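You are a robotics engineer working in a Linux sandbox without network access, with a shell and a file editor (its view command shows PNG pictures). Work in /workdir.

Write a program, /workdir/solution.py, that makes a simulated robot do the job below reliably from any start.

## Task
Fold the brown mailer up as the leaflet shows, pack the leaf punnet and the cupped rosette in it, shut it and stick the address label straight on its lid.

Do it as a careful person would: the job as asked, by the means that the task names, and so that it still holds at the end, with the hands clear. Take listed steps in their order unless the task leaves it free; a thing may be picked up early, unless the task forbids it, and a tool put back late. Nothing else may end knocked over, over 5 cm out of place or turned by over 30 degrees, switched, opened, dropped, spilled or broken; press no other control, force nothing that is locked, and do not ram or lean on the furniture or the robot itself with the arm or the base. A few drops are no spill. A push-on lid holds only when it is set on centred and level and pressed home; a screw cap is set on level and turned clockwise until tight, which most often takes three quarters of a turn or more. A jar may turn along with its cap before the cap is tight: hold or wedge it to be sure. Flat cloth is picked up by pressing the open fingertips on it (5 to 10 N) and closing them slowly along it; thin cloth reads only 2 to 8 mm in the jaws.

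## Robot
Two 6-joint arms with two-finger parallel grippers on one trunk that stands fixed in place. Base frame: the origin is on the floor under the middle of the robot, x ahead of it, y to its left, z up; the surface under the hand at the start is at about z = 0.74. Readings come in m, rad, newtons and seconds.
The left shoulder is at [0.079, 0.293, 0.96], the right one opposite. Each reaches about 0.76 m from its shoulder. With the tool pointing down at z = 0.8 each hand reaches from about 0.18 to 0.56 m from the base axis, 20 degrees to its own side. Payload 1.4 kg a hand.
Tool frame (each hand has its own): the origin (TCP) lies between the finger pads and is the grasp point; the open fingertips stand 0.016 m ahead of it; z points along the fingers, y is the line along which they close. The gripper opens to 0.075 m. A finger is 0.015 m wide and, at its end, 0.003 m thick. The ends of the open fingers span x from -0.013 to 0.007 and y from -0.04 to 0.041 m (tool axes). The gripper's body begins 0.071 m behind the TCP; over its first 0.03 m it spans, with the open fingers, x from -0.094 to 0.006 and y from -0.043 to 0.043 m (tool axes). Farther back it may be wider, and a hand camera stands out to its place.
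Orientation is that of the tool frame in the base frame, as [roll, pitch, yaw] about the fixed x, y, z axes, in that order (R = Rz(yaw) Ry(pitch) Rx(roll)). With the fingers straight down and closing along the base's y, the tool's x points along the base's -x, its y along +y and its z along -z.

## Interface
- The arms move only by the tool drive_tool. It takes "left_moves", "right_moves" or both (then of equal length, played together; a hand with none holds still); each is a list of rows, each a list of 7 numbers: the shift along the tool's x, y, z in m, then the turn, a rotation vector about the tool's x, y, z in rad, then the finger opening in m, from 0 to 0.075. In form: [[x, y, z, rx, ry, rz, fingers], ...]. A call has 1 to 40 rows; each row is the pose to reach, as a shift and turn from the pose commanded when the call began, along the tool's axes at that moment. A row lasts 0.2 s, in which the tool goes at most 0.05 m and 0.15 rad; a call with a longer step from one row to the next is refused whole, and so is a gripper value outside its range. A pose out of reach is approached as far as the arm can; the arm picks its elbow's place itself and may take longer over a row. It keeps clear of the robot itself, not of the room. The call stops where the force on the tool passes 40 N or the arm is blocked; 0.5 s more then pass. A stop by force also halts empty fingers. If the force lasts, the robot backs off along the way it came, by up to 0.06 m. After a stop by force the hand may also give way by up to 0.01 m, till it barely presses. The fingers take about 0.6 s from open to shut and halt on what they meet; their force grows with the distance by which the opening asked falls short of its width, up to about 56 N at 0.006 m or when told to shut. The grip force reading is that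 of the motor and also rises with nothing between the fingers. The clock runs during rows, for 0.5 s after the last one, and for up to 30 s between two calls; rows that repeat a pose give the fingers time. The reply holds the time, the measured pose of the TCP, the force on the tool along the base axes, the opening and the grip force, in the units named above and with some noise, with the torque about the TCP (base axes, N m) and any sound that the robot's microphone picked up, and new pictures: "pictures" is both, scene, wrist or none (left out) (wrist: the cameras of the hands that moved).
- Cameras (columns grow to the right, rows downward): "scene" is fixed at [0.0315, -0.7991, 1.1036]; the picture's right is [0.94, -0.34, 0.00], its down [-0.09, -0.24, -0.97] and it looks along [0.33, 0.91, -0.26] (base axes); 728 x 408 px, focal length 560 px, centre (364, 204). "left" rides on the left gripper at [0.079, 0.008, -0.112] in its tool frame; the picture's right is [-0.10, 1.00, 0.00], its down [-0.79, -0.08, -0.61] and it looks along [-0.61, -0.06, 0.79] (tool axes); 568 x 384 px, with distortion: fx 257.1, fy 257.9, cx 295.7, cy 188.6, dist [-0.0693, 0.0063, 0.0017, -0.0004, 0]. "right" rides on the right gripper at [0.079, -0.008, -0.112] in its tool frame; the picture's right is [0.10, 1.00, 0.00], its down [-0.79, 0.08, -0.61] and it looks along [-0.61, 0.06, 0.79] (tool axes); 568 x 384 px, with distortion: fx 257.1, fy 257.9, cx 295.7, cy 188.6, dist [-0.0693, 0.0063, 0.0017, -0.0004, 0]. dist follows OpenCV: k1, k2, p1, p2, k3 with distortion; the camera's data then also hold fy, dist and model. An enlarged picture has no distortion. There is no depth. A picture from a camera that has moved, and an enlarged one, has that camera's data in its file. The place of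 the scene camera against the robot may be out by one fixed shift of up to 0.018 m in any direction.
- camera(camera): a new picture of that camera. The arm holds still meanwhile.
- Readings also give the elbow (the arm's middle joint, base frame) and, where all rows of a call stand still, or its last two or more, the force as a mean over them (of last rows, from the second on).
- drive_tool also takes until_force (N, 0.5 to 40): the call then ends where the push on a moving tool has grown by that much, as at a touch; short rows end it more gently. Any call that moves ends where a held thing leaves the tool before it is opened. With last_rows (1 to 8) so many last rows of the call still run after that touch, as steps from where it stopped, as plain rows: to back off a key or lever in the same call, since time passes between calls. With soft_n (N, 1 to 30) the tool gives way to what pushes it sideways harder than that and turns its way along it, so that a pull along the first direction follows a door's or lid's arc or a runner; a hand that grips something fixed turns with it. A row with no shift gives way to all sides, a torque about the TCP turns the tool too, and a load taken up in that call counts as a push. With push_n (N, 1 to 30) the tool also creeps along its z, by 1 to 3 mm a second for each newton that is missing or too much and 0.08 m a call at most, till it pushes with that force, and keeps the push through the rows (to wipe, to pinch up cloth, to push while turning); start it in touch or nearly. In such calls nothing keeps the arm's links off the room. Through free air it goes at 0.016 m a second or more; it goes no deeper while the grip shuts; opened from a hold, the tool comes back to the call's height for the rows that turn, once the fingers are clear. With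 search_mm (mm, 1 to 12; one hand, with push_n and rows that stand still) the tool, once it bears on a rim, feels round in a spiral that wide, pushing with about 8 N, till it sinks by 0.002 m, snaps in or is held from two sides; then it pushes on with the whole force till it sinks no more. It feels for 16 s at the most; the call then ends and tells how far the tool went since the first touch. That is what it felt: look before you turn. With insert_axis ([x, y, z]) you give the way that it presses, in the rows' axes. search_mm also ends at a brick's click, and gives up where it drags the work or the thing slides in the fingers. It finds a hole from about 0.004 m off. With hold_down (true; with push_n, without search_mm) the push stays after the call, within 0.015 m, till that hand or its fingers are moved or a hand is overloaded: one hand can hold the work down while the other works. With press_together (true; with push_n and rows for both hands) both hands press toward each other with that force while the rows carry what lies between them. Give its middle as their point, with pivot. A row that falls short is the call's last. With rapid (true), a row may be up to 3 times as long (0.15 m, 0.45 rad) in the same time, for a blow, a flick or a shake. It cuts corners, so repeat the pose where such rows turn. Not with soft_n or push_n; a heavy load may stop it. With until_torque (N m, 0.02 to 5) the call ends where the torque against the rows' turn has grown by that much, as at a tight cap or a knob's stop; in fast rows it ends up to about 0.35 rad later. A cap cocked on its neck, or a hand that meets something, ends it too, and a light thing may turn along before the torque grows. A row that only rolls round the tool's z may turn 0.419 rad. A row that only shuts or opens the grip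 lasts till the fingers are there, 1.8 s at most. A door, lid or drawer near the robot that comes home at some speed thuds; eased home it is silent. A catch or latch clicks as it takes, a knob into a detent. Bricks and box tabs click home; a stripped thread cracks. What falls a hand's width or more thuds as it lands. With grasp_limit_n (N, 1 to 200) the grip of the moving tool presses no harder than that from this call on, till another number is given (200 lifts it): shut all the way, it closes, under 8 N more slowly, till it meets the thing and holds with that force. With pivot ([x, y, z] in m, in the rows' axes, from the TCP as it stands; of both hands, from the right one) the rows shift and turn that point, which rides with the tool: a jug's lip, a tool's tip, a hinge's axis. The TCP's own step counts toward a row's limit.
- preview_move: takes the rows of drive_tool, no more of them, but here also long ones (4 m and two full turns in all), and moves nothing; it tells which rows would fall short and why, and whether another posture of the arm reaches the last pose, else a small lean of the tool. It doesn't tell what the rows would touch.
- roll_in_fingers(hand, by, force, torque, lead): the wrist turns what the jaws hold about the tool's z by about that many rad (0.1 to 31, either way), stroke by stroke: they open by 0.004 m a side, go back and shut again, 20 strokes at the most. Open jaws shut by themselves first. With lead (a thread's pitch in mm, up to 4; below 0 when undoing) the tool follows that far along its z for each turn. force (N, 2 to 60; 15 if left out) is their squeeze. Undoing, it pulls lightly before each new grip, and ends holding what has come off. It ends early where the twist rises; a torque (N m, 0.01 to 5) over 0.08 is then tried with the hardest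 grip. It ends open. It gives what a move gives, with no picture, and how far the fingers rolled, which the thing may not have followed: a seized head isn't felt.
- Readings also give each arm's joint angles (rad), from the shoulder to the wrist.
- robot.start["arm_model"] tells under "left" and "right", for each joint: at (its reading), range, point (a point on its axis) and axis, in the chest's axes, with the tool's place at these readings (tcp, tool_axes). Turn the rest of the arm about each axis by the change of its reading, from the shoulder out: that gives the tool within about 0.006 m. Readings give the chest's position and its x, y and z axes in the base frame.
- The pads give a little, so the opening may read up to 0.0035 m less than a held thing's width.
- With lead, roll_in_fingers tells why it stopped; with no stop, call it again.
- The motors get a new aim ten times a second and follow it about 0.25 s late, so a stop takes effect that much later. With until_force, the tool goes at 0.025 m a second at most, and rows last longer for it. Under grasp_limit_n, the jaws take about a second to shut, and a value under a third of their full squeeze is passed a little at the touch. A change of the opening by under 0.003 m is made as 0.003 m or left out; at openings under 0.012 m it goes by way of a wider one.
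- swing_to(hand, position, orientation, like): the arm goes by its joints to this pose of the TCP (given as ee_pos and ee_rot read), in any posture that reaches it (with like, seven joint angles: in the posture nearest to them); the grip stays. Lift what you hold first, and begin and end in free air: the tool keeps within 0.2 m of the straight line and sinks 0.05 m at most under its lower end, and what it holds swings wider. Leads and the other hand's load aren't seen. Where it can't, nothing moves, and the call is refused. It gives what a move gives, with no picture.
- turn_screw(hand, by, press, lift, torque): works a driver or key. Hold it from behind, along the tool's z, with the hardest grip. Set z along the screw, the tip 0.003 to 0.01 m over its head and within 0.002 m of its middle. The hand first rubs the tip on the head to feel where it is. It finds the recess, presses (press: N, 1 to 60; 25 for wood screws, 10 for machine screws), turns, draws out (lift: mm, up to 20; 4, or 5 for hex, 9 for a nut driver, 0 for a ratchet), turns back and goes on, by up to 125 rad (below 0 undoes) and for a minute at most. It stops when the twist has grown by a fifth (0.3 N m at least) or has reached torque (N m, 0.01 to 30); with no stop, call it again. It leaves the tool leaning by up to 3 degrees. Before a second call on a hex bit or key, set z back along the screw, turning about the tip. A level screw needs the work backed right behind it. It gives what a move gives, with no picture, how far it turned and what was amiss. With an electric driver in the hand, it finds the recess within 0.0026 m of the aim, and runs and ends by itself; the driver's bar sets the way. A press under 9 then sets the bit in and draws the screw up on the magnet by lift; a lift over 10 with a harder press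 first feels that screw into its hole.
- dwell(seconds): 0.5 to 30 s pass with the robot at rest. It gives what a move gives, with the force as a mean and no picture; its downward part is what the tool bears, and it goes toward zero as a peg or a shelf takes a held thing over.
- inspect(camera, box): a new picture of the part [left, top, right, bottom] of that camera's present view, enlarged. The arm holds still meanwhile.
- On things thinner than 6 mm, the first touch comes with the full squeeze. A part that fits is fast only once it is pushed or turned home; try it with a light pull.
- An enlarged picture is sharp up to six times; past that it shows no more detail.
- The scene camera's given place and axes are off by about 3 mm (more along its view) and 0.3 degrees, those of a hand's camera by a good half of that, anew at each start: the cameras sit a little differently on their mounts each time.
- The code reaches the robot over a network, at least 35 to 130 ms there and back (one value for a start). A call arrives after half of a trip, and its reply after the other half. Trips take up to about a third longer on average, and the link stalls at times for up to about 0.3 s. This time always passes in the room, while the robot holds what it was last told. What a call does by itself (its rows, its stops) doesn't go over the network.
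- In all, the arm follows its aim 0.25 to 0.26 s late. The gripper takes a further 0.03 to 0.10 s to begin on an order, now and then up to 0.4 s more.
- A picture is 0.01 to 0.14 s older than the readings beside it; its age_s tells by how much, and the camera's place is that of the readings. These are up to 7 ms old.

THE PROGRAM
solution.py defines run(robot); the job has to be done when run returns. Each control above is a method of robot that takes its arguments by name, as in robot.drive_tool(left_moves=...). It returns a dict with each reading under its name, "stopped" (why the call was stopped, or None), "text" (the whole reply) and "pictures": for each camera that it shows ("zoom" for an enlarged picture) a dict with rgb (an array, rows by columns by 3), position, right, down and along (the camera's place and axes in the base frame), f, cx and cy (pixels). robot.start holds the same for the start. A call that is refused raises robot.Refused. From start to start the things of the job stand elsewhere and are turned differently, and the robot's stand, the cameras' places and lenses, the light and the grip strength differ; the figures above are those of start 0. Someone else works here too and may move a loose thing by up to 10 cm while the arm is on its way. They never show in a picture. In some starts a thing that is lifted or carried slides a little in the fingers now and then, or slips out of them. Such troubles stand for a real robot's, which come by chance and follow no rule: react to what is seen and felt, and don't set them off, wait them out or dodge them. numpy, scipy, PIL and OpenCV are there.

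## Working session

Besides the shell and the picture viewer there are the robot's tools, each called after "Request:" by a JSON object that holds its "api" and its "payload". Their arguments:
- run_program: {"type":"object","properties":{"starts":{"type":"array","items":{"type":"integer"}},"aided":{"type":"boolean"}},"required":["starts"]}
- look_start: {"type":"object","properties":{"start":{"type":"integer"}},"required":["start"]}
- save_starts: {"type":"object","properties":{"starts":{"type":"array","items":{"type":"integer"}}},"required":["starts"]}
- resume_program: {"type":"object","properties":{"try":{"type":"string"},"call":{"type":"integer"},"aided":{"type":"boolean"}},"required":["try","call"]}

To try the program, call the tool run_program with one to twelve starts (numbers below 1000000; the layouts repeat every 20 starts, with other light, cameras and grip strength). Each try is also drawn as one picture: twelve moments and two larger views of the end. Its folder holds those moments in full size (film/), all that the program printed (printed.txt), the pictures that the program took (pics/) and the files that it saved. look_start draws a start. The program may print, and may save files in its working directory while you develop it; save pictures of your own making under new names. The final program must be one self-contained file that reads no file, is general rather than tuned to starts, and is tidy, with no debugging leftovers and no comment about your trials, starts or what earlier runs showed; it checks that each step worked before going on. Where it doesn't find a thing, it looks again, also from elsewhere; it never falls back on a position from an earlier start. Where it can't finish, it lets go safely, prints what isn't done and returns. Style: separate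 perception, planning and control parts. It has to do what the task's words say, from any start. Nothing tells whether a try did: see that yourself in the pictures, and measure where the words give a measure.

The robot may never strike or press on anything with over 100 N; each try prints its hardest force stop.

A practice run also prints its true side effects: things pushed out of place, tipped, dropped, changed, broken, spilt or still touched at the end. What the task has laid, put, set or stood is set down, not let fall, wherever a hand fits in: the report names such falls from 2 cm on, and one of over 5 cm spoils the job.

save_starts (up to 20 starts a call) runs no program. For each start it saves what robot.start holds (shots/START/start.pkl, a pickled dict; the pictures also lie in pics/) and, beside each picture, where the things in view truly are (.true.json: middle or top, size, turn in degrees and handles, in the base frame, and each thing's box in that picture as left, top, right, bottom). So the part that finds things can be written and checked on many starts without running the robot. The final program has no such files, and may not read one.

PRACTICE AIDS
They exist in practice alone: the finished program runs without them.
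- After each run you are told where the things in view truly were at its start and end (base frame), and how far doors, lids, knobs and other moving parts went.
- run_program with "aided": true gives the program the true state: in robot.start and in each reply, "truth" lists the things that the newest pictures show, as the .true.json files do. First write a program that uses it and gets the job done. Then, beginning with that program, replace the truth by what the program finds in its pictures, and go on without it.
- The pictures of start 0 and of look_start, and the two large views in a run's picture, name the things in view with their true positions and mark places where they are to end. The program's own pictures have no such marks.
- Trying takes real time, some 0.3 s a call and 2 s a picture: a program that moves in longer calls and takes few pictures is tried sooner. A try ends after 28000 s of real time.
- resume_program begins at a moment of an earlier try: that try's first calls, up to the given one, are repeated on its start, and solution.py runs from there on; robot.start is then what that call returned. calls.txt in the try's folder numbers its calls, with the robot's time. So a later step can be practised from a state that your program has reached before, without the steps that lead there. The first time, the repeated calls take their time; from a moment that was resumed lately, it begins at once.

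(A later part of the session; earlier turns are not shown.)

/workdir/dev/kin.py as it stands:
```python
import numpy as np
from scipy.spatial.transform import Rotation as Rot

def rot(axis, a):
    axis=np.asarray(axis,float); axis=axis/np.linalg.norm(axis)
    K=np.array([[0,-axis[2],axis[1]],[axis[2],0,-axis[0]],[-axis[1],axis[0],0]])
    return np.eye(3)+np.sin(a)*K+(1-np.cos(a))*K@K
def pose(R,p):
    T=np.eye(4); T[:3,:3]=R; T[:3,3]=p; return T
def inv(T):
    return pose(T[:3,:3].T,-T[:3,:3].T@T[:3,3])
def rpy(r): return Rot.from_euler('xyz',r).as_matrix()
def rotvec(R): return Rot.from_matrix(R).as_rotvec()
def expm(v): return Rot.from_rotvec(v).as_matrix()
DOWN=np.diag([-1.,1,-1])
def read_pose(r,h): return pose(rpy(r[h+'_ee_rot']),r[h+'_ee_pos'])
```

View /workdir/dev/a.png

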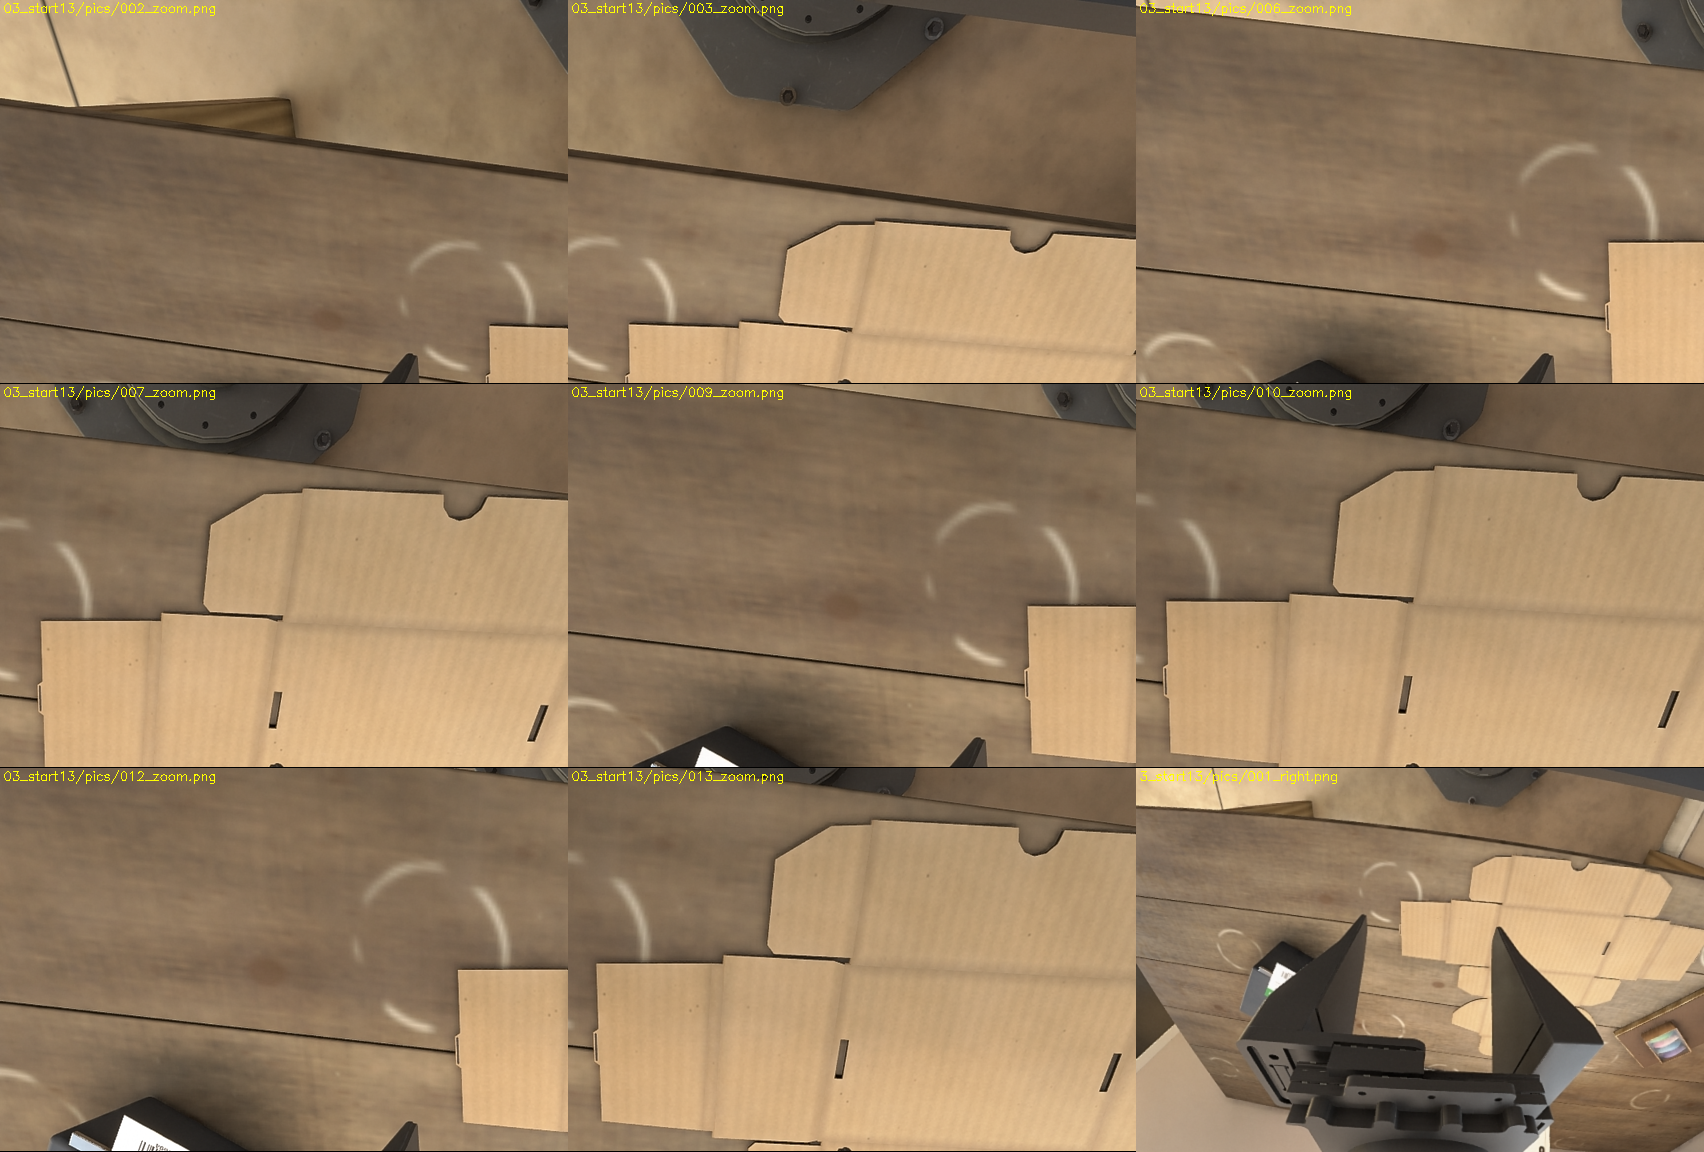

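View /workdir/dev/b.png

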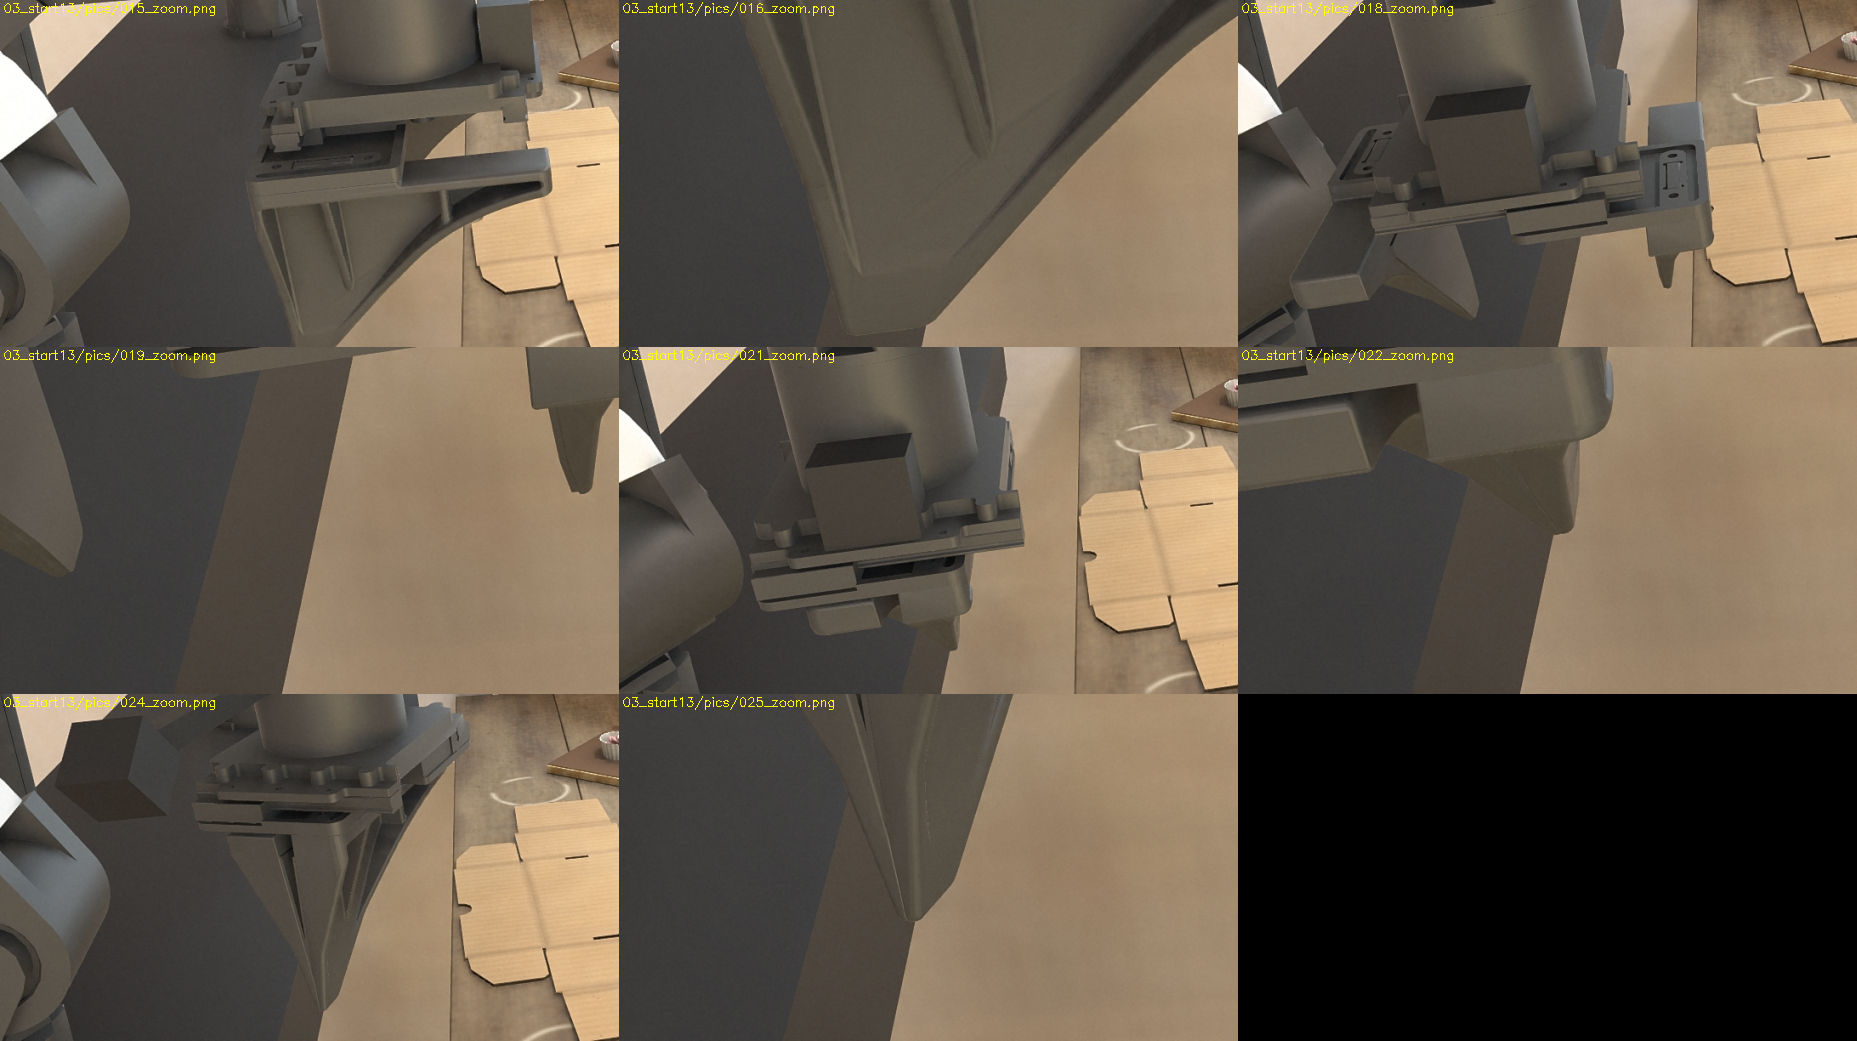

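```bash
cd /workdir; cat >> dev/kin.py <<'E'

IDX=[0,1,3,4,5,6]
class Chain:
    """product of exponentials + closed-form inverse"""
    def __init__(s,model,chest):
        s.q0=np.array(model['at'])[IDX]; s.lim=np.array(model['range'])[IDX]
        s.p=np.array(model['point'])[IDX]+chest; s.a=np.array(model['axis'])[IDX]
        s.a/=np.linalg.norm(s.a,axis=1)[:,None]
        U,_,V=np.linalg.svd(np.array(model['tool_axes']).T)
        s.T0=pose(U@V,np.array(model['tcp'])+chest)
    def frames(s,q):
        T=np.eye(4); out=[]
        for i in range(6):
            R=rot(s.a[i],q[i]-s.q0[i]); T=T@pose(R,s.p[i]-R@s.p[i]); out.append(T)
        return out
    def fk(s,q): return s.frames(q)[-1]@s.T0
    def jac(s,q):
        F=s.frames(q); T=F[-1]@s.T0; J=np.zeros((6,6))
        for i in range(6):
            a=F[i][:3,:3]@s.a[i]; p=F[i][:3,:3]@s.p[i]+F[i][:3,3]
            J[:3,i]=np.cross(a,T[:3,3]-p); J[3:,i]=a
        return T,J
    def ik(s,T,q):
        q=np.array(q,float)
        for _ in range(60):
            C,J=s.jac(q); e=np.r_[T[:3,3]-C[:3,3],rotvec(T[:3,:3]@C[:3,:3].T)]
            if np.abs(e).max()<1e-6: return q
            d=np.linalg.solve(J.T@J+1e-6*np.eye(6),J.T@e); q+=d*min(1,0.3/np.abs(d).max())
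        return None
def joints(r,h): return np.array(r[h+'_joint angles'])[IDX]
E
python3 - <<'E'
import sys,pickle; sys.path.insert(0,'/workdir/dev')
from kin import *
np.set_printoptions(precision=4,suppress=True,linewidth=150)
for st in (13,0,3):
  s=pickle.load(open(f'/workdir/shots/{st}/start.pkl','rb'))
  for h in ('left','right'):
    c=Chain(s['arm_model'][h],np.array(s['chest position']))
    q=np.array([0,0,np.pi/2,np.pi/2,np.pi/2,0]); F=c.frames(q)
    print(st,h,[ (F[i][:3,:3]@c.p[i]+F[i][:3,3]).round(4).tolist() for i in range(6)]); print('   axes',[ (F[i][:3,:3]@c.a[i]).round(3).tolist() for i in range(6)]);print('   ',c.fk(q)[:3].round(4).tolist())
s=pickle.load(open('/workdir/shots/13/start.pkl','rb'))
L=pickle.load(open('/workdir/runs/003_start13/log.pkl','rb'))
for h in ('left','right'):
    c=Chain(s['arm_model'][h],np.array(s['chest position']))
    for cmd,r in L[:(1 if h=='left' else 9)]:
        T=c.fk(joints(r,h)); E=read_pose(r,h)
        print(h,(T[:3,3]-E[:3,3])*1000,np.degrees(rotvec(T[:3,:3]@E[:3,:3].T)))
E
```

```text
13 left [[0.0602, 0.3001, 0.9189], [0.0802, 0.3, 0.9598], [0.0801, 0.3, 1.2238], [0.3252, 0.3001, 1.2838], [0.3647, 0.3, 1.2098], [0.3252, 0.3001, 1.1745]]
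   axes [[0.0, 0.0, -1.0], [0.0, 1.0, -0.0], [0.0, 1.0, 0.0], [0.0, 1.0, 0.0], [1.0, -0.0, 0.0], [-0.0, 0.0, 1.0]]
    [[-1.0, -0.0, 0.0001, 0.2812], [-0.0, 1.0, -0.0, 0.3], [-0.0001, -0.0, -1.0, 1.0435]]
13 right [[0.0602, -0.2999, 0.9189], [0.0802, -0.2999, 0.9598], [0.0802, -0.2998, 1.2238], [0.3252, -0.2999, 1.2838], [0.3647, -0.2998, 1.2098], [0.3252, -0.2999, 1.1745]]
   axes [[0.0, 0.0, 1.0], [-0.0, 1.0, -0.0], [-0.0, 1.0, -0.0], [-0.0, 1.0, 0.0], [-1.0, -0.0, -0.0], [0.0, -0.0, -1.0]]
    [[-1.0, 0.0, 0.0001, 0.2812], [0.0, 1.0, -0.0001, -0.2999], [-0.0001, -0.0001, -1.0, 1.0435]]
0 left [[0.06, 0.3001, 0.919], [0.08, 0.3001, 0.9599], [0.08, 0.3001, 1.2239], [0.325, 0.3001, 1.2839], [0.3645, 0.3001, 1.2099], [0.325, 0.3001, 1.1746]]
   axes [[0.0, 0.0, -1.0], [0.0, 1.0, -0.0], [0.0, 1.0, -0.0], [0.0, 1.0, 0.0], [1.0, -0.0, -0.0], [-0.0, -0.0, 1.0]]
    [[-1.0, -0.0, 0.0, 0.281], [-0.0, 1.0, 0.0, 0.3001], [-0.0, 0.0, -1.0, 1.0436]]
0 right [[0.06, -0.2999, 0.919], [0.08, -0.2999, 0.9599], [0.08, -0.2998, 1.2238], [0.325, -0.2999, 1.2839], [0.3645, -0.2999, 1.2099], [0.325, -0.2999, 1.1746]]
   axes [[0.0, 0.0, 1.0], [-0.0, 1.0, 0.0], [-0.0, 1.0, -0.0], [-0.0, 1.0, -0.0], [-1.0, -0.0, 0.0], [-0.0, -0.0, -1.0]]
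    [[-1.0, 0.0, -0.0, 0.281], [0.0, 1.0, -0.0, -0.2999], [0.0, -0.0, -1.0, 1.0436]]
3 left [[0.06, 0.3001, 0.9192], [0.0799, 0.3001, 0.9601], [0.08, 0.3, 1.2241], [0.325, 0.3001, 1.2841], [0.3645, 0.3001, 1.2102], [0.325, 0.3001, 1.1748]]
   axes [[0.0, 0.0, -1.0], [0.0, 1.0, 0.0], [0.0, 1.0, -0.0], [0.0, 1.0, 0.0], [1.0, -0.0, 0.0], [-0.0, -0.0, 1.0]]
    [[-1.0, 0.0, -0.0, 0.281], [0.0, 1.0, 0.0001, 0.3001], [0.0, 0.0001, -1.0, 1.0438]]
3 right [[0.06, -0.2999, 0.9192], [0.08, -0.2999, 0.9601], [0.08, -0.2999, 1.2241], [0.325, -0.2999, 1.2841], [0.3645, -0.2999, 1.2101], [0.325, -0.2999, 1.1748]]
   axes [[0.0, 0.0, 1.0], [0.0, 1.0, 0.0], [0.0, 1.0, 0.0], [0.0, 1.0, 0.0], [-1.0, 0.0, -0.0], [0.0, 0.0, -1.0]]
    [[-1.0, 0.0, 0.0001, 0.281], [0.0, 1.0, 0.0, -0.2999], [-0.0001, 0.0, -1.0, 1.0438]]
left [-0.098  -0.0978 -0.0333] [ 0.0238 -0.0061 -0.0347]
right [ 0.1907  0.016  -0.4163] [ 0.0462 -0.009  -0.0424]
right [ 0.2012 -0.1538 -0.6434] [-0.0683  0.0803 -0.0537]
right [ 0.0856 -0.011  -0.9113] [-0.0882  0.0634  0.0951]
right [-0.1911  0.2679 -0.4057] [-0.0507  0.0238 -0.0251]
right [ 0.1735  0.1043 -0.3418] [-0.0423  0.0862  0.0136]
right [ 0.3012  0.1313 -0.0305] [-0.0211 -0.0775 -0.0304]
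right [ 0.1137 -0.0449  0.1226] [ 0.004  -0.0003 -0.1512]
right [ 0.2199  0.2581 -0.0236] [-0.0551 -0.0462  0.0468]
```

```bash
cd /workdir
cat > dev/kin.py <<'E'
import numpy as np
import cv2
from scipy.spatial.transform import Rotation as Rot

X,Y,Z=np.eye(3)
def unit(v):
    v=np.asarray(v,float); return v/np.linalg.norm(v)
def rot(axis, a):
    x,y,z=unit(axis)
    K=np.array([[0,-z,y],[z,0,-x],[-y,x,0]])
    return np.eye(3)+np.sin(a)*K+(1-np.cos(a))*K@K
def pose(R,p):
    T=np.eye(4); T[:3,:3]=R; T[:3,3]=p; return T
def inv(T):
    return pose(T[:3,:3].T,-T[:3,:3].T@T[:3,3])
def apply(T,P): return np.asarray(P,float)@T[:3,:3].T+T[:3,3]
def rpy(r): return Rot.from_euler('xyz',r).as_matrix()
def rotvec(R): return Rot.from_matrix(R).as_rotvec()
def expm(v): return cv2.Rodrigues(np.asarray(v,float))[0]
DOWN=np.diag([-1.,1,-1])
def read_pose(r,h): return pose(rpy(r[h+'_ee_rot']),r[h+'_ee_pos'])
def cam_pose(p):
    U,_,V=np.linalg.svd(np.array([p['right'],p['down'],p['along']],float).T)
    return pose(U@V,p['position'])

SHOULDER={'left':np.array([0.06,0.3,0.96]),'right':np.array([0.06,-0.3,0.96])}
LIM={'right':np.array([[-2.583,3.019],[-1.535,2.059],[0.035,3.054],[-1.535,1.535],[0.035,3.106],[-2.059,2.059]])}
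LIM['left']=LIM['right'].copy(); LIM['left'][0]=[-3.019,2.583]
L0,L1,L2,BEND,L3=0.02,0.264,np.hypot(0.245,0.06),np.arctan2(0.06,0.245),0.074
W2T=np.array([0.044,0,0.1663])
def Rx(a): c,s=np.cos(a),np.sin(a); return np.array([[1,0,0],[0,c,-s],[0,s,c]])
def Ry(a): c,s=np.cos(a),np.sin(a); return np.array([[c,0,s],[0,1,0],[-s,0,c]])
def Rz(a): c,s=np.cos(a),np.sin(a); return np.array([[c,-s,0],[s,c,0],[0,0,1]])
def chain(h,q):
    """joint points, joint axes, tool pose"""
    R1=Rz(q[0]); p1=SHOULDER[h]; p2=p1+R1[:,0]*L0
    p3=p2+R1@Ry(q[1])[:,2]*L1; p4=p3+R1@Ry(q[1]+q[2]-BEND)[:,2]*L2
    R4=R1@Ry(q[1]+q[2]+q[3]-np.pi); W=p4-R4[:,2]*L3
    R5=R4@Rx(np.pi/2-q[4]); R=R5@Rz(-q[5])@DOWN
    return np.array([p1,p2,p3,p4,W,W]),np.array([Z,R1[:,1],R1[:,1],R1[:,1],-R4[:,0],-R5[:,2]]),pose(R,W+R@W2T)
def fk(h,q): return chain(h,q)[2]
def jac(h,q):
    P,A,T=chain(h,q); return np.vstack([np.cross(A,T[:3,3]-P).T,A.T])
def ik(h,T):
    R=T[:3,:3]; W=T[:3,3]-R@W2T-SHOULDER[h]
    q1=np.arctan2(W[1],W[0]); Ra=Rz(-q1)@R; z=Ra[:,2]
    b=-np.arcsin(np.clip(z[1],-1,1)); a=np.arctan2(-z[0],-z[2])
    r=np.hypot(W[0],W[1])-L0+L3*np.sin(a); e=W[2]+L3*np.cos(a)
    c=(r*r+e*e-L1*L1-L2*L2)/(2*L1*L2)
    if abs(c)>1: return None
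    el=np.arccos(c); q2=np.arctan2(r,e)-np.arctan2(L2*np.sin(el),L1+L2*c); q3=el+BEND
    M=(Ry(a)@Rx(-b)).T@Ra@DOWN
    return np.array([q1,q2,q3,a+np.pi-q2-q3,b+np.pi/2,-np.arctan2(M[1,0],M[0,0])])
def margin(h,T):
    q=ik(h,T)
    if q is None: return -1.
    return min((q-LIM[h][:,0]).min(),(LIM[h][:,1]-q).min(),q[2]-BEND-0.25)
def joints(r,h):
    q=np.array(r[h+'_joint angles'])[[0,1,3,4,5,6]]
    if h=='left': q[0]*=-1; q[4]=np.pi-q[4]; q[5]*=-1
    return q

def project(p,Pc):
    """camera-frame points to pixels"""
    z=np.maximum(Pc[...,2],1e-3); x=Pc[...,0]/z; y=Pc[...,1]/z
    if p.get('dist') is not None:
        k1,k2,p1,p2,k3=p['dist']; r2=np.minimum(x*x+y*y,4.0); g=1+r2*(k1+r2*(k2+r2*k3))
        x,y=x*g+2*p1*x*y+p2*(r2+2*x*x),y*g+p1*(r2+2*y*y)+2*p2*x*y
    return np.stack([p['cx']+p['f']*x,p['cy']+p.get('fy',p['f'])*y],-1)
def rays(p,px):
    px=np.asarray(px,float); x0=(px[...,0]-p['cx'])/p['f']; y0=(px[...,1]-p['cy'])/p.get('fy',p['f']); x,y=x0,y0
    if p.get('dist') is not None:
        k1,k2,p1,p2,k3=p['dist']
        for _ in range(8):
            r2=x*x+y*y; g=1+r2*(k1+r2*(k2+r2*k3))
            x,y=(x0-2*p1*x*y-p2*(r2+2*x*x))/g,(y0-p1*(r2+2*y*y)-2*p2*x*y)/g
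    return np.stack([x,y,np.ones_like(x)],-1)
E
cat > dev/ctl0.py <<'E'
import pickle
np.set_printoptions(precision=3,suppress=True,linewidth=150)
def strip(r):
    o={k:v for k,v in r.items() if k not in('pictures','text')}
    o['pictures']={c:{a:b for a,b in p.items() if a!='rgb'} for c,p in r.get('pictures',{}).items()}
    return o
class Ctl:
    def __init__(s,robot):
        s.r=robot; s.last=robot.start
        s.cmd={h:read_pose(robot.start,h) for h in('left','right')}
        s.g={h:0.075 for h in s.cmd}; s.log=[(dict(s.cmd),strip(robot.start))]
    def go(s,T,g=None,v=0.04,w=0.12,hold=0,joint=False,**kw):
        n=1
        for h,t in T.items():
            D=inv(s.cmd[h])@t
            n=max(n,int(np.ceil(np.linalg.norm(D[:3,3])/v)),int(np.ceil(np.linalg.norm(rotvec(D[:3,:3]))/w)))
        if joint: n=int(n*1.4)+1
        a={}
        for h,t in T.items():
            if g is not None: s.g[h]=g
            D=inv(s.cmd[h])@t; rv=rotvec(D[:3,:3])
            if joint:
                q0,q1=ik(h,s.cmd[h]),ik(h,t); Ds=[inv(s.cmd[h])@fk(h,q0+(q1-q0)*k/n) for k in range(1,n+1)]
            else: Ds=[pose(expm(rv*k/n),D[:3,3]*k/n) for k in range(1,n+1)]
            assert min(margin(h,s.cmd[h]@d) for d in Ds)>0,('reach',h)
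            rows=[list(d[:3,3])+list(rotvec(d[:3,:3]))+[s.g[h]] for d in Ds]
            a[h+'_moves']=[[float(x) for x in r] for r in rows+[rows[-1]]*hold]
            s.cmd[h]=t
        s.last=s.r.drive_tool(**a,**kw)
        if s.last['stopped']: print('STOP',s.last['stopped'])
        s.log.append((dict(s.cmd),strip(s.last)))
        return s.last
    def zoom(s,cam,box):
        r=s.r.inspect(camera=cam,box=[int(b) for b in box]); s.log.append((dict(s.cmd),strip(r))); return r
    def save(s): pickle.dump(s.log,open('log.pkl','wb'))
def truth(r): return {t['name'].replace('brown mailer ',''):t for t in r['truth']}
E
cat > dev/e2.py <<'E'
def run(robot):
    c=Ctl(robot); sc=robot.start['pictures']['scene']; Ts=inv(cam_pose(sc))
    m=truth(robot.start)['brown mailer']; a=np.radians(m['yaw']); B=pose(Rz(a),m['centre'])
    c.go({'left':pose(Rz(0.7)@DOWN,[0.25,0.48,0.97]),'right':pose(Rz(-0.7)@DOWN,[0.25,-0.48,0.97])},joint=True,pictures='scene')
    if sc['position'][2]>1.7:
        x,y=project(sc,apply(Ts,apply(B,[0,0.07,0]))); c.zoom('scene',[x-170,y-95,x+170,y+95])
        for u,v in ((0,-0.06),(0,0.07),(0,0.2),(0.14,0),(-0.14,0)):
            x,y=project(sc,apply(Ts,apply(B,[u,v,0]))); c.zoom('scene',[x-65,y-36,x+65,y+36])
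    rng=np.random.default_rng(1)
    for h,sg in (('right',1),('left',-1)):
        k=0
        while k<36:
            yaw=sg*rng.uniform(-0.3,2.0); az=rng.uniform(-np.pi,np.pi); tl=rng.uniform(0,0.75)
            R=rot([np.cos(az),np.sin(az),0],tl)@Rz(yaw)@DOWN
            p=apply(B,[rng.uniform(-0.12,0.12),rng.uniform(-0.08,0.1),rng.uniform(0.07,0.16)])
            T=pose(R,p)
            W=p-R@W2T; cam=apply(T,[0.079,0,-0.112]); look=R@unit([-0.3,0,0.95]); hit=cam-look*(cam[2]-0.74)/look[2]
            if margin(h,T)<0.1 or W[0]<0.24 or W[0]>0.42 or cam[0]<0.2 or look[2]>-0.6 or np.linalg.norm(hit-apply(B,[0,0.04,0]))>0.09: continue
            if k and np.abs(ik(h,T)-ik(h,c.cmd[h])).max()>1.2: continue
            c.go({h:T},joint=True,hold=2,pictures='wrist'); k+=1
        c.go({h:pose(Rz(-0.7*sg)@DOWN,[0.25,-0.48*sg,0.97])},joint=True)
    c.save()
E
python3 - <<'E'
import sys,pickle; sys.path.insert(0,'/workdir/dev')
from kin import *
L=pickle.load(open('/workdir/runs/003_start13/log.pkl','rb'))
for h in ('left','right'):
    for cmd,r in L[:7:3]:
        q=joints(r,h); E=read_pose(r,h); print(np.abs(fk(h,q)-E).max().round(4), (ik(h,E)-q).round(4))
E
cat dev/kin.py dev/ctl0.py dev/e2.py > solution.py
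```

```text
0.0006 [ 0.0006  0.0011 -0.0007 -0.0003  0.0004 -0.    ]
0.0012 [-0.0002  0.0004 -0.0011  0.001   0.0011  0.0002]
0.0013 [ 0.     -0.0008 -0.      0.0021  0.0011  0.0004]
0.0008 [ 0.0003  0.0008 -0.0021  0.0019  0.0005 -0.0004]
0.0009 [-0.001   0.0004 -0.0017  0.0006 -0.0003 -0.0015]
0.0026 [ 0.0011  0.0004  0.0011 -0.0015 -0.     -0.0015]
```

Request:
{"api": "run_program", "payload": {"starts": [16], "aided": true}}

```text
start 16: the program ran to its end; ended at 218 s after 81 calls; force stops 0; side effects: none; picture: runs/004_start16/film.png
truly, at the start (base frame, m): brown mailer middle [0.291, -0.104, 0.741], turned -85.0 degrees; leaf punnet middle [0.411, 0.218, 0.76], turned -26.0 degrees; brown mailer inside top [0.295, -0.103, 0.743], turned -85.0 degrees; cupped rosette middle [0.454, 0.308, 0.763], turned -26.0 degrees; address label middle [0.336, -0.424, 0.815], turned -81.0 degrees; brown mailer right back ear middle [0.379, -0.197, 0.741], turned to 0.0 degrees (shut 90.0, open 0.0); brown mailer right outer wall middle [0.302, -0.218, 0.741], turned to -0.0 degrees (shut 90.0, open 0.0); brown mailer left inner wall middle [0.274, 0.079, 0.741], turned to -0.0 degrees (shut 90.0, open 0.0); brown mailer left wall top middle [0.277, 0.045, 0.741], turned to -0.0 degrees (shut 90.0, open 0.0); brown mailer right wall top middle [0.305, -0.253, 0.741], turned to -0.0 degrees (shut 90.0, open 0.0); brown mailer left outer wall middle [0.28, 0.011, 0.741], turned to -0.0 degrees (shut 90.0, open 0.0); brown mailer right inner wall middle [0.308, -0.287, 0.741], turned to -0.0 degrees (shut 90.0, open 0.0); brown mailer left back ear middle [0.36, 0.005, 0.741], turned to 0.0 degrees (shut 90.0, open 0.0); brown mailer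 back wall middle [0.371, -0.096, 0.741], turned to -0.0 degrees (shut 90.0, open 0.0); brown mailer right lid wing middle [0.458, -0.183, 0.741], turned to 0.0 degrees (shut 90.0, open 0.0); brown mailer right front ear middle [0.222, -0.212, 0.741], turned to -0.0 degrees (shut 90.0, open 0.0)
truly, at the end (base frame, m): brown mailer middle [0.291, -0.104, 0.741], turned -85.0 degrees; leaf punnet middle [0.411, 0.218, 0.76], turned -26.0 degrees; brown mailer inside top [0.295, -0.103, 0.743], turned -85.0 degrees; cupped rosette middle [0.454, 0.308, 0.763], turned -26.0 degrees; address label middle [0.336, -0.424, 0.815], turned -81.0 degrees; label feeder middle [0.382, -0.416, 0.777], turned -81.0 degrees; brown mailer right inner wall middle [0.308, -0.287, 0.741], turned to -0.0 degrees (shut 90.0, open 0.0); brown mailer right wall top middle [0.305, -0.253, 0.741], turned to -0.0 degrees (shut 90.0, open 0.0); brown mailer right outer wall middle [0.302, -0.218, 0.741], turned to -0.0 degrees (shut 90.0, open 0.0); brown mailer right front ear middle [0.222, -0.212, 0.741], turned to -0.0 degrees (shut 90.0, open 0.0); small brown potting board middle [0.432, 0.263, 0.746], turned -26.0 degrees; brown mailer right back ear middle [0.379, -0.197, 0.741], turned to 0.0 degrees (shut 90.0, open 0.0); brown mailer right lid wing middle [0.458, -0.183, 0.741], turned to 0.0 degrees (shut 90.0, open 0.0); brown mailer front wall middle [0.211, -0.111, 0.741], turned to 0.0 degrees (shut 90.0, open 0.0)
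truly, parts that move: brown mailer right back ear turns from 90 (shut) to 0 (open) degrees: 0 at the start, 0 to 0 on the way, 0 at the end; brown mailer right outer wall turns from 90 (shut) to 0 (open) degrees: -0 at the start, -0 to -0 on the way, -0 at the end; brown mailer left inner wall turns from 90 (shut) to 0 (open) degrees: -0 at the start, -0 to -0 on the way, -0 at the end; brown mailer left wall top turns from 90 (shut) to 0 (open) degrees: -0 at the start, -0 to -0 on the way, -0 at the end; brown mailer right wall top turns from 90 (shut) to 0 (open) degrees: -0 at the start, -0 to -0 on the way, -0 at the end; brown mailer left outer wall turns from 90 (shut) to 0 (open) degrees: -0 at the start, -0 to -0 on the way, -0 at the end; brown mailer right inner wall turns from 90 (shut) to 0 (open) degrees: -0 at the start, -0 to -0 on the way, -0 at the end; brown mailer left back ear turns from 90 (shut) to 0 (open) degrees: 0 at the start, 0 to 0 on the way, 0 at the end
```

```bash
cd /workdir; cat > dev/rect.py <<'E'
import sys,pickle,json,glob; sys.path.insert(0,'/workdir/dev')
from kin import *
def loadpic(f):
    p=json.load(open(f[:-4]+'.json')); p['rgb']=cv2.imread(f)[:,:,::-1].copy(); return p
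def rectify(p,Tcam,B,u0,u1,v0,v1,res,w=0.0):
    u,v=np.meshgrid(np.arange(u0,u1,res),np.arange(v1,v0,-res))
    P=np.stack([u,v,np.full_like(u,w)],-1); Pc=apply(inv(Tcam)@B,P); px=project(p,Pc).astype(np.float32); px[Pc[...,2]<0.01]=-10
    return cv2.remap(p['rgb'],px[...,0],px[...,1],cv2.INTER_LINEAR)
E
python3 - <<'E'
import sys; sys.path.insert(0,'/workdir/dev')
from rect import *
B=pose(Rz(np.radians(-84.7)),[0.291,-0.104,0.743])
fs=sorted(glob.glob('runs/004_start16/pics/*zoom.png')); out=None
for f in fs:
    p=loadpic(f); r=rectify(p,cam_pose(p),B,-0.24,0.24,-0.13,0.29,0.0004)
    m=cv2.erode((r.sum(2)>0).astype(np.uint8),np.ones((5,5)))>0
    out=r if out is None else np.where(m[...,None],r,out)
cv2.imwrite('dev/blank.png',out[:,:,::-1])
o=out[:,:,::-1].copy()
for u in range(-220,221,20): x=int((u+240)/0.4); cv2.line(o,(x,0),(x,8),(255,255,255)); cv2.putText(o,str(u),(x-12,20),0,0.35,(255,255,255))
for v in range(-120,281,20): y=int((290-v)/0.4); cv2.line(o,(0,y),(8,y),(255,255,255)); cv2.putText(o,str(v),(10,y+4),0,0.35,(255,255,255))
cv2.imwrite('dev/a.png',o)
E
```

```text
(no output)
```

View /workdir/dev/a.png

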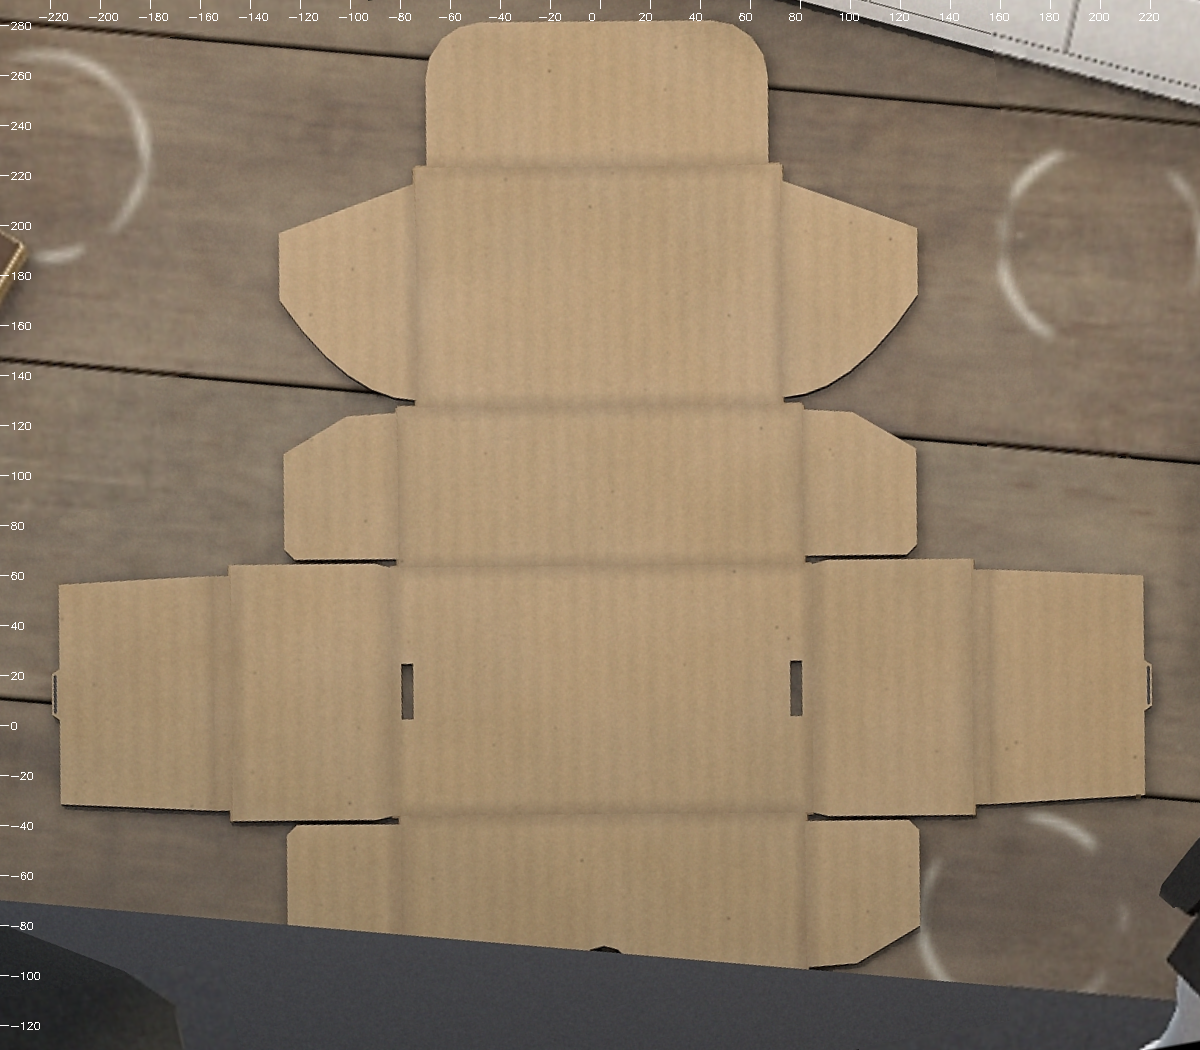

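```bash
cd /workdir; python3 - <<'E'
import sys; sys.path.insert(0,'/workdir/dev')
from rect import *
im=cv2.imread('dev/blank.png'); g=cv2.GaussianBlur(im[:,:,2].astype(np.float32),(0,0),0.8)
print(g[700,600],g[300,100],g[500,1100],g[900,100])
m=(g>160).astype(np.uint8); m=cv2.morphologyEx(m,cv2.MORPH_OPEN,np.ones((3,3)))
n,lab=cv2.connectedComponents(m); m=(lab==lab[700,600]).astype(np.uint8)
cs,_=cv2.findContours(m,cv2.RETR_CCOMP,cv2.CHAIN_APPROX_NONE); cs=sorted(cs,key=len)[::-1]
a=np.radians(-0.47)
def f(P):
    P=(P.reshape(-1,2)-[601.8,690])*[1,-1]*0.4/1.009
    return P@np.array([[np.cos(a),np.sin(a)],[-np.sin(a),np.cos(a)]])
print([tuple(v) for v in f(cv2.approxPolyDP(cs[0],1.3,True)).round(1).tolist()])
for c in cs[1:3]: print(f(c).min(0).round(1),f(c).max(0).round(1))
E
```

```text
177.23712 135.7444 130.56772 99.92655
[(53.8, 263.2), (49.0, 263.6), (46.3, 264.8), (-46.5, 265.2), (-53.7, 263.7), (-61.6, 258.6), (-66.9, 249.1), (-67.7, 244.8), (-67.6, 208.7), (-68.4, 207.9), (-72.0, 208.3), (-72.7, 207.5), (-72.8, 201.2), (-126.5, 182.2), (-126.3, 155.6), (-118.1, 144.5), (-107.1, 132.5), (-99.6, 126.1), (-90.5, 120.5), (-81.8, 117.2), (-72.7, 116.4), (-71.9, 113.6), (-72.7, 112.8), (-79.5, 112.8), (-81.5, 110.1), (-100.5, 109.1), (-125.2, 94.6), (-125.1, 56.9), (-121.6, 53.3), (-80.8, 53.4), (-80.3, 60.9), (-81.1, 64.5), (-80.3, 66.1), (-80.6, 74.4), (-79.8, 74.8), (-79.0, 72.0), (-79.5, 66.1), (-78.7, 65.3), (-78.7, 61.7), (-79.5, 60.5), (-79.1, 55.8), (-77.2, 50.6), (-78.4, 48.6), (-85.2, 49.1), (-90.3, 50.7), (-147.0, 50.4), (-146.7, 36.1), (-144.3, 35.3), (-144.7, 33.7), (-144.0, 32.5), (-145.6, 31.7), (-145.6, 30.9), (-144.0, 30.1), (-144.0, 28.9), (-145.2, 28.1), (-145.2, 23.4), (-142.9, 21.0), (-143.7, 19.4), (-142.6, 10.3), (-144.2, 9.1), (-144.2, 7.9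), (-143.0, 7.1), (-144.2, 6.3), (-144.2, 5.1), (-143.0, 4.3), (-143.4, 3.2), (-141.8, 2.0), (-143.0, 0.4), (-142.3, -2.8), (-143.1, -3.2), (-142.7, -4.4), (-143.5, -5.2), (-142.3, -7.2), (-143.9, -7.1), (-143.9, -8.3), (-142.7, -8.7), (-141.6, -13.5), (-142.4, -15.1), (-141.6, -15.9), (-142.0, -19.8), (-141.2, -20.6), (-141.2, -23.4), (-142.5, -27.0), (-141.7, -27.8), (-141.7, -31.3), (-140.9, -32.1), (-140.6, -41.7), (-139.8, -41.7), (-139.0, -43.3), (-138.2, -43.3), (-138.6, -39.7), (-136.6, -37.7), (-136.6, -33.8), (-135.4, -33.0), (-134.2, -34.2), (-134.2, -35.4), (-133.0, -35.8), (-133.1, -40.9), (-131.9, -41.7), (-129.9, -39.8), (-129.8, -33.8), (-127.0, -31.5), (-125.1, -33.5), (-126.3, -34.6), (-126.3, -35.8), (-125.5, -35.8), (-124.7, -38.2), (-125.9, -38.6), (-125.5, -40.2), (-124.3, -41.4), (-123.2, -40.6), (-121.6, -41.0), (-120.8, -38.3), (-123.5, -37.8), (-123.1, -37.0), (-120.7, -37.5), (-120.7, -36.3), (-122.3, -34.3), (-121.5, -33.5), (-122.3, -31.1), (-120.7, -30.7), (-120.7, -29.9), (-118.7, -28.8), (-117.9, -31.5), (-119.5, -36.3), (-117.6, -36.7), (-117.6, -37.9), (-119.2, -38.7), (-118.4, -41.8), (-117.2, -41.5), (-116.4, -42.3), (-116.9, -45.8), (-115.3, -45.8), (-114.1, -44.3), (-114.8, -42.3), (-113.6, -39.1), (-114.4, -37.1), (-113.6, -36.3), (-113.6, -34.4), (-114.8, -32.4), (-112.4, -31.6), (-111.6, -32.8), (-112.8, -33.2), (-112.8, -34.4), (-111.6, -35.2), (-112.0, -36.3), (-110.4, -36.8), (-111.6, -38.3), (-109.3, -38.7), (-109.7, -44.3), (-106.1, -44.3), (-106.5, -42.3), (-107.7, -41.9), (-104.5, -38.4), (-103.3, -40.8), (-101.8, -41.6), (-102.9, -42.0), (-102.6, -44.7), (-101.4, -45.2), (-101.0, -47.5), (-103.4, -48.3), (-103.4, -49.5), (-99.8, -49.9), (-99.0, -46.8), (-97.8, -45.6), (-97.8, -44.4), (-101.4, -45.2), (-101.8, -42.8), (-100.2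, -42.4), (-98.2, -43.2), (-96.2, -41.6), (-95.0, -42.8), (-96.2, -43.6), (-96.2, -46.8), (-95.5, -47.6), (-96.3, -49.6), (-89.5, -50.0), (-89.9, -47.2), (-92.3, -44.0), (-89.9, -42.5), (-90.6, -40.9), (-90.6, -39.3), (-89.8, -38.9), (-89.8, -35.3), (-90.6, -34.5), (-89.8, -33.4), (-90.5, -25.4), (-87.7, -23.1), (-87.7, -17.9), (-88.9, -17.5), (-88.9, -15.9), (-87.3, -15.5), (-87.2, -13.6), (-88.4, -10.0), (-86.8, -6.0), (-87.2, -4.4), (-86.0, -3.7), (-86.0, -2.5), (-87.1, -1.3), (-86.0, -0.5), (-86.7, 1.1), (-85.5, 1.9), (-86.3, 4.3), (-84.7, 8.6), (-85.1, 11.0), (-83.9, 11.4), (-83.1, 13.8), (-81.1, 11.0), (-79.5, 11.8), (-75.1, 11.7), (-74.4, 10.9), (-74.1, -10.5), (-74.9, -11.3), (-79.3, -11.6), (-78.6, -21.2), (-79.8, -21.9), (-79.8, -27.5), (-79.0, -27.9), (-79.1, -31.5), (-78.3, -32.3), (-78.8, -42.2), (-77.6, -44.2), (-74.0, -43.4), (-73.2, -42.6), (-73.2, -40.2), (-72.4, -41.0), (-70.8, -40.3), (-70.8, -43.8), (-68.5, -44.2), (-65.7, -43.5), (-59.4, -44.7), (-58.6, -43.1), (-56.2, -43.1), (-54.2, -44.8), (-52.2, -44.8), (-50.2, -43.2), (-43.5, -44.4), (-42.7, -42.9), (-41.5, -42.5), (-39.9, -44.9), (-38.7, -44.9), (-35.2, -42.9), (-34.0, -43.3), (-33.6, -41.7), (-32.8, -42.2), (-32.8, -43.7), (-30.0, -43.8), (-29.2, -42.6), (-26.4, -43.0), (-25.2, -41.8), (-24.1, -43.4), (-21.3, -44.2), (-19.7, -43.1), (-20.1, -38.7), (-19.3, -38.3), (-18.8, -35.9), (-17.3, -36.3), (-16.9, -43.9), (-12.6, -43.5), (-11.4, -40.7), (-11.0, -42.3), (-9.0, -43.9), (-5.8, -44.0), (-3.0, -41.6), (-1.5, -43.6), (2.1, -44.0), (2.9, -43.2), (7.7, -43.3), (8.4, -44.9), (9.2, -44.9), (11.2, -42.1), (13.2, -42.1), (14.0, -44.1), (17.6, -44.1), (20.0, -42.2), (20.7, -42.2), (21.1, -43.4), (23.9, -44.2), (25.9, -43.4), (26.7, -41.8), (27.1, -43.0), (32.2, -44.7), (35.4, -41.9), (36.2, -43.5),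 (37.8, -43.1), (38.2, -43.9), (41.0, -43.2), (41.4, -41.6), (40.6, -40.8), (41.8, -40.4), (42.6, -38.8), (44.6, -38.8), (44.9, -42.8), (47.7, -43.6), (50.1, -41.2), (50.1, -39.3), (52.1, -37.3), (53.3, -38.1), (51.3, -40.1), (51.7, -42.1), (53.2, -43.6), (56.4, -44.1), (56.4, -42.1), (58.0, -41.7), (58.0, -39.7), (56.5, -38.1), (56.5, -36.9), (57.7, -35.8), (56.9, -34.2), (57.7, -31.4), (59.3, -32.6), (59.7, -35.4), (58.8, -37.4), (60.0, -38.2), (59.6, -39.7), (60.4, -40.1), (60.4, -41.3), (63.2, -41.4), (62.8, -39.0), (64.0, -38.6), (63.2, -35.8), (64.0, -35.4), (63.6, -33.8), (64.8, -33.0), (64.1, -28.3), (65.3, -27.5), (64.9, -25.9), (65.7, -24.3), (67.3, -25.9), (66.0, -29.1), (68.0, -29.9), (67.2, -32.3), (66.0, -33.1), (66.0, -33.8), (68.0, -34.7), (67.2, -35.4), (68.0, -36.6), (67.5, -39.4), (71.1, -40.6), (71.1, -38.6), (72.3, -38.3), (72.3, -36.7), (71.1, -36.3), (72.7, -35.1), (72.8, -32.7), (71.6, -32.3), (72.4, -31.1), (71.6, -28.7), (73.2, -27.6), (73.2, -30.3), (75.5, -32.3), (75.1, -34.7), (73.9, -35.9), (75.1, -37.9), (74.3, -41.0), (75.5, -41.1), (76.2, -43.0), (78.6, -42.7), (78.4, -27.2), (79.2, -19.3), (78.4, -18.5), (79.3, -12.5), (78.5, -11.3), (74.5, -11.3), (73.7, -10.5), (73.9, 10.9), (74.7, 11.7), (79.5, 11.6), (79.8, 8.9), (81.0, 8.5), (81.1, 12.4), (80.3, 12.8), (81.1, 23.1), (80.0, 25.1), (81.6, 27.5), (81.2, 30.7), (82.8, 34.2), (82.0, 36.6), (82.5, 40.6), (81.7, 41.0), (82.1, 42.5), (81.3, 43.3), (81.7, 46.9), (81.3, 47.7), (79.0, 47.7), (77.4, 49.7), (79.0, 50.9), (79.4, 52.5), (78.2, 56.8), (79.1, 58.4), (78.7, 62.4), (79.5, 63.2), (78.3, 65.2), (79.6, 71.9), (78.0, 80.2), (79.3, 83.4), (78.9, 90.9), (79.7, 91.7), (80.9, 90.9), (80.1, 88.1), (80.9, 87.3), (80.5, 84.6), (81.2, 82.6), (80.0, 79.8), (81.2, 79.0), (81.5, 65.5), (80.7, 64.0),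 (81.5, 63.6), (82.2, 60.0), (81.4, 55.6), (82.2, 53.2), (121.0, 53.3), (124.6, 56.9), (124.9, 94.5), (100.1, 109.4), (80.7, 110.3), (79.5, 112.7), (72.0, 112.8), (71.6, 115.6), (72.4, 116.4), (80.3, 117.1), (90.7, 121.0), (97.8, 125.3), (105.0, 131.2), (117.0, 143.7), (125.8, 156.0), (126.1, 182.1), (72.7, 201.6), (72.7, 207.1), (71.6, 208.3), (68.0, 208.0), (67.2, 208.8), (67.4, 235.7), (66.7, 246.8), (65.6, 251.6), (60.9, 258.4)]
[39.3 48.3] [60.7 52. ]
[-76.4  48.9] [-61.   51.7]
```

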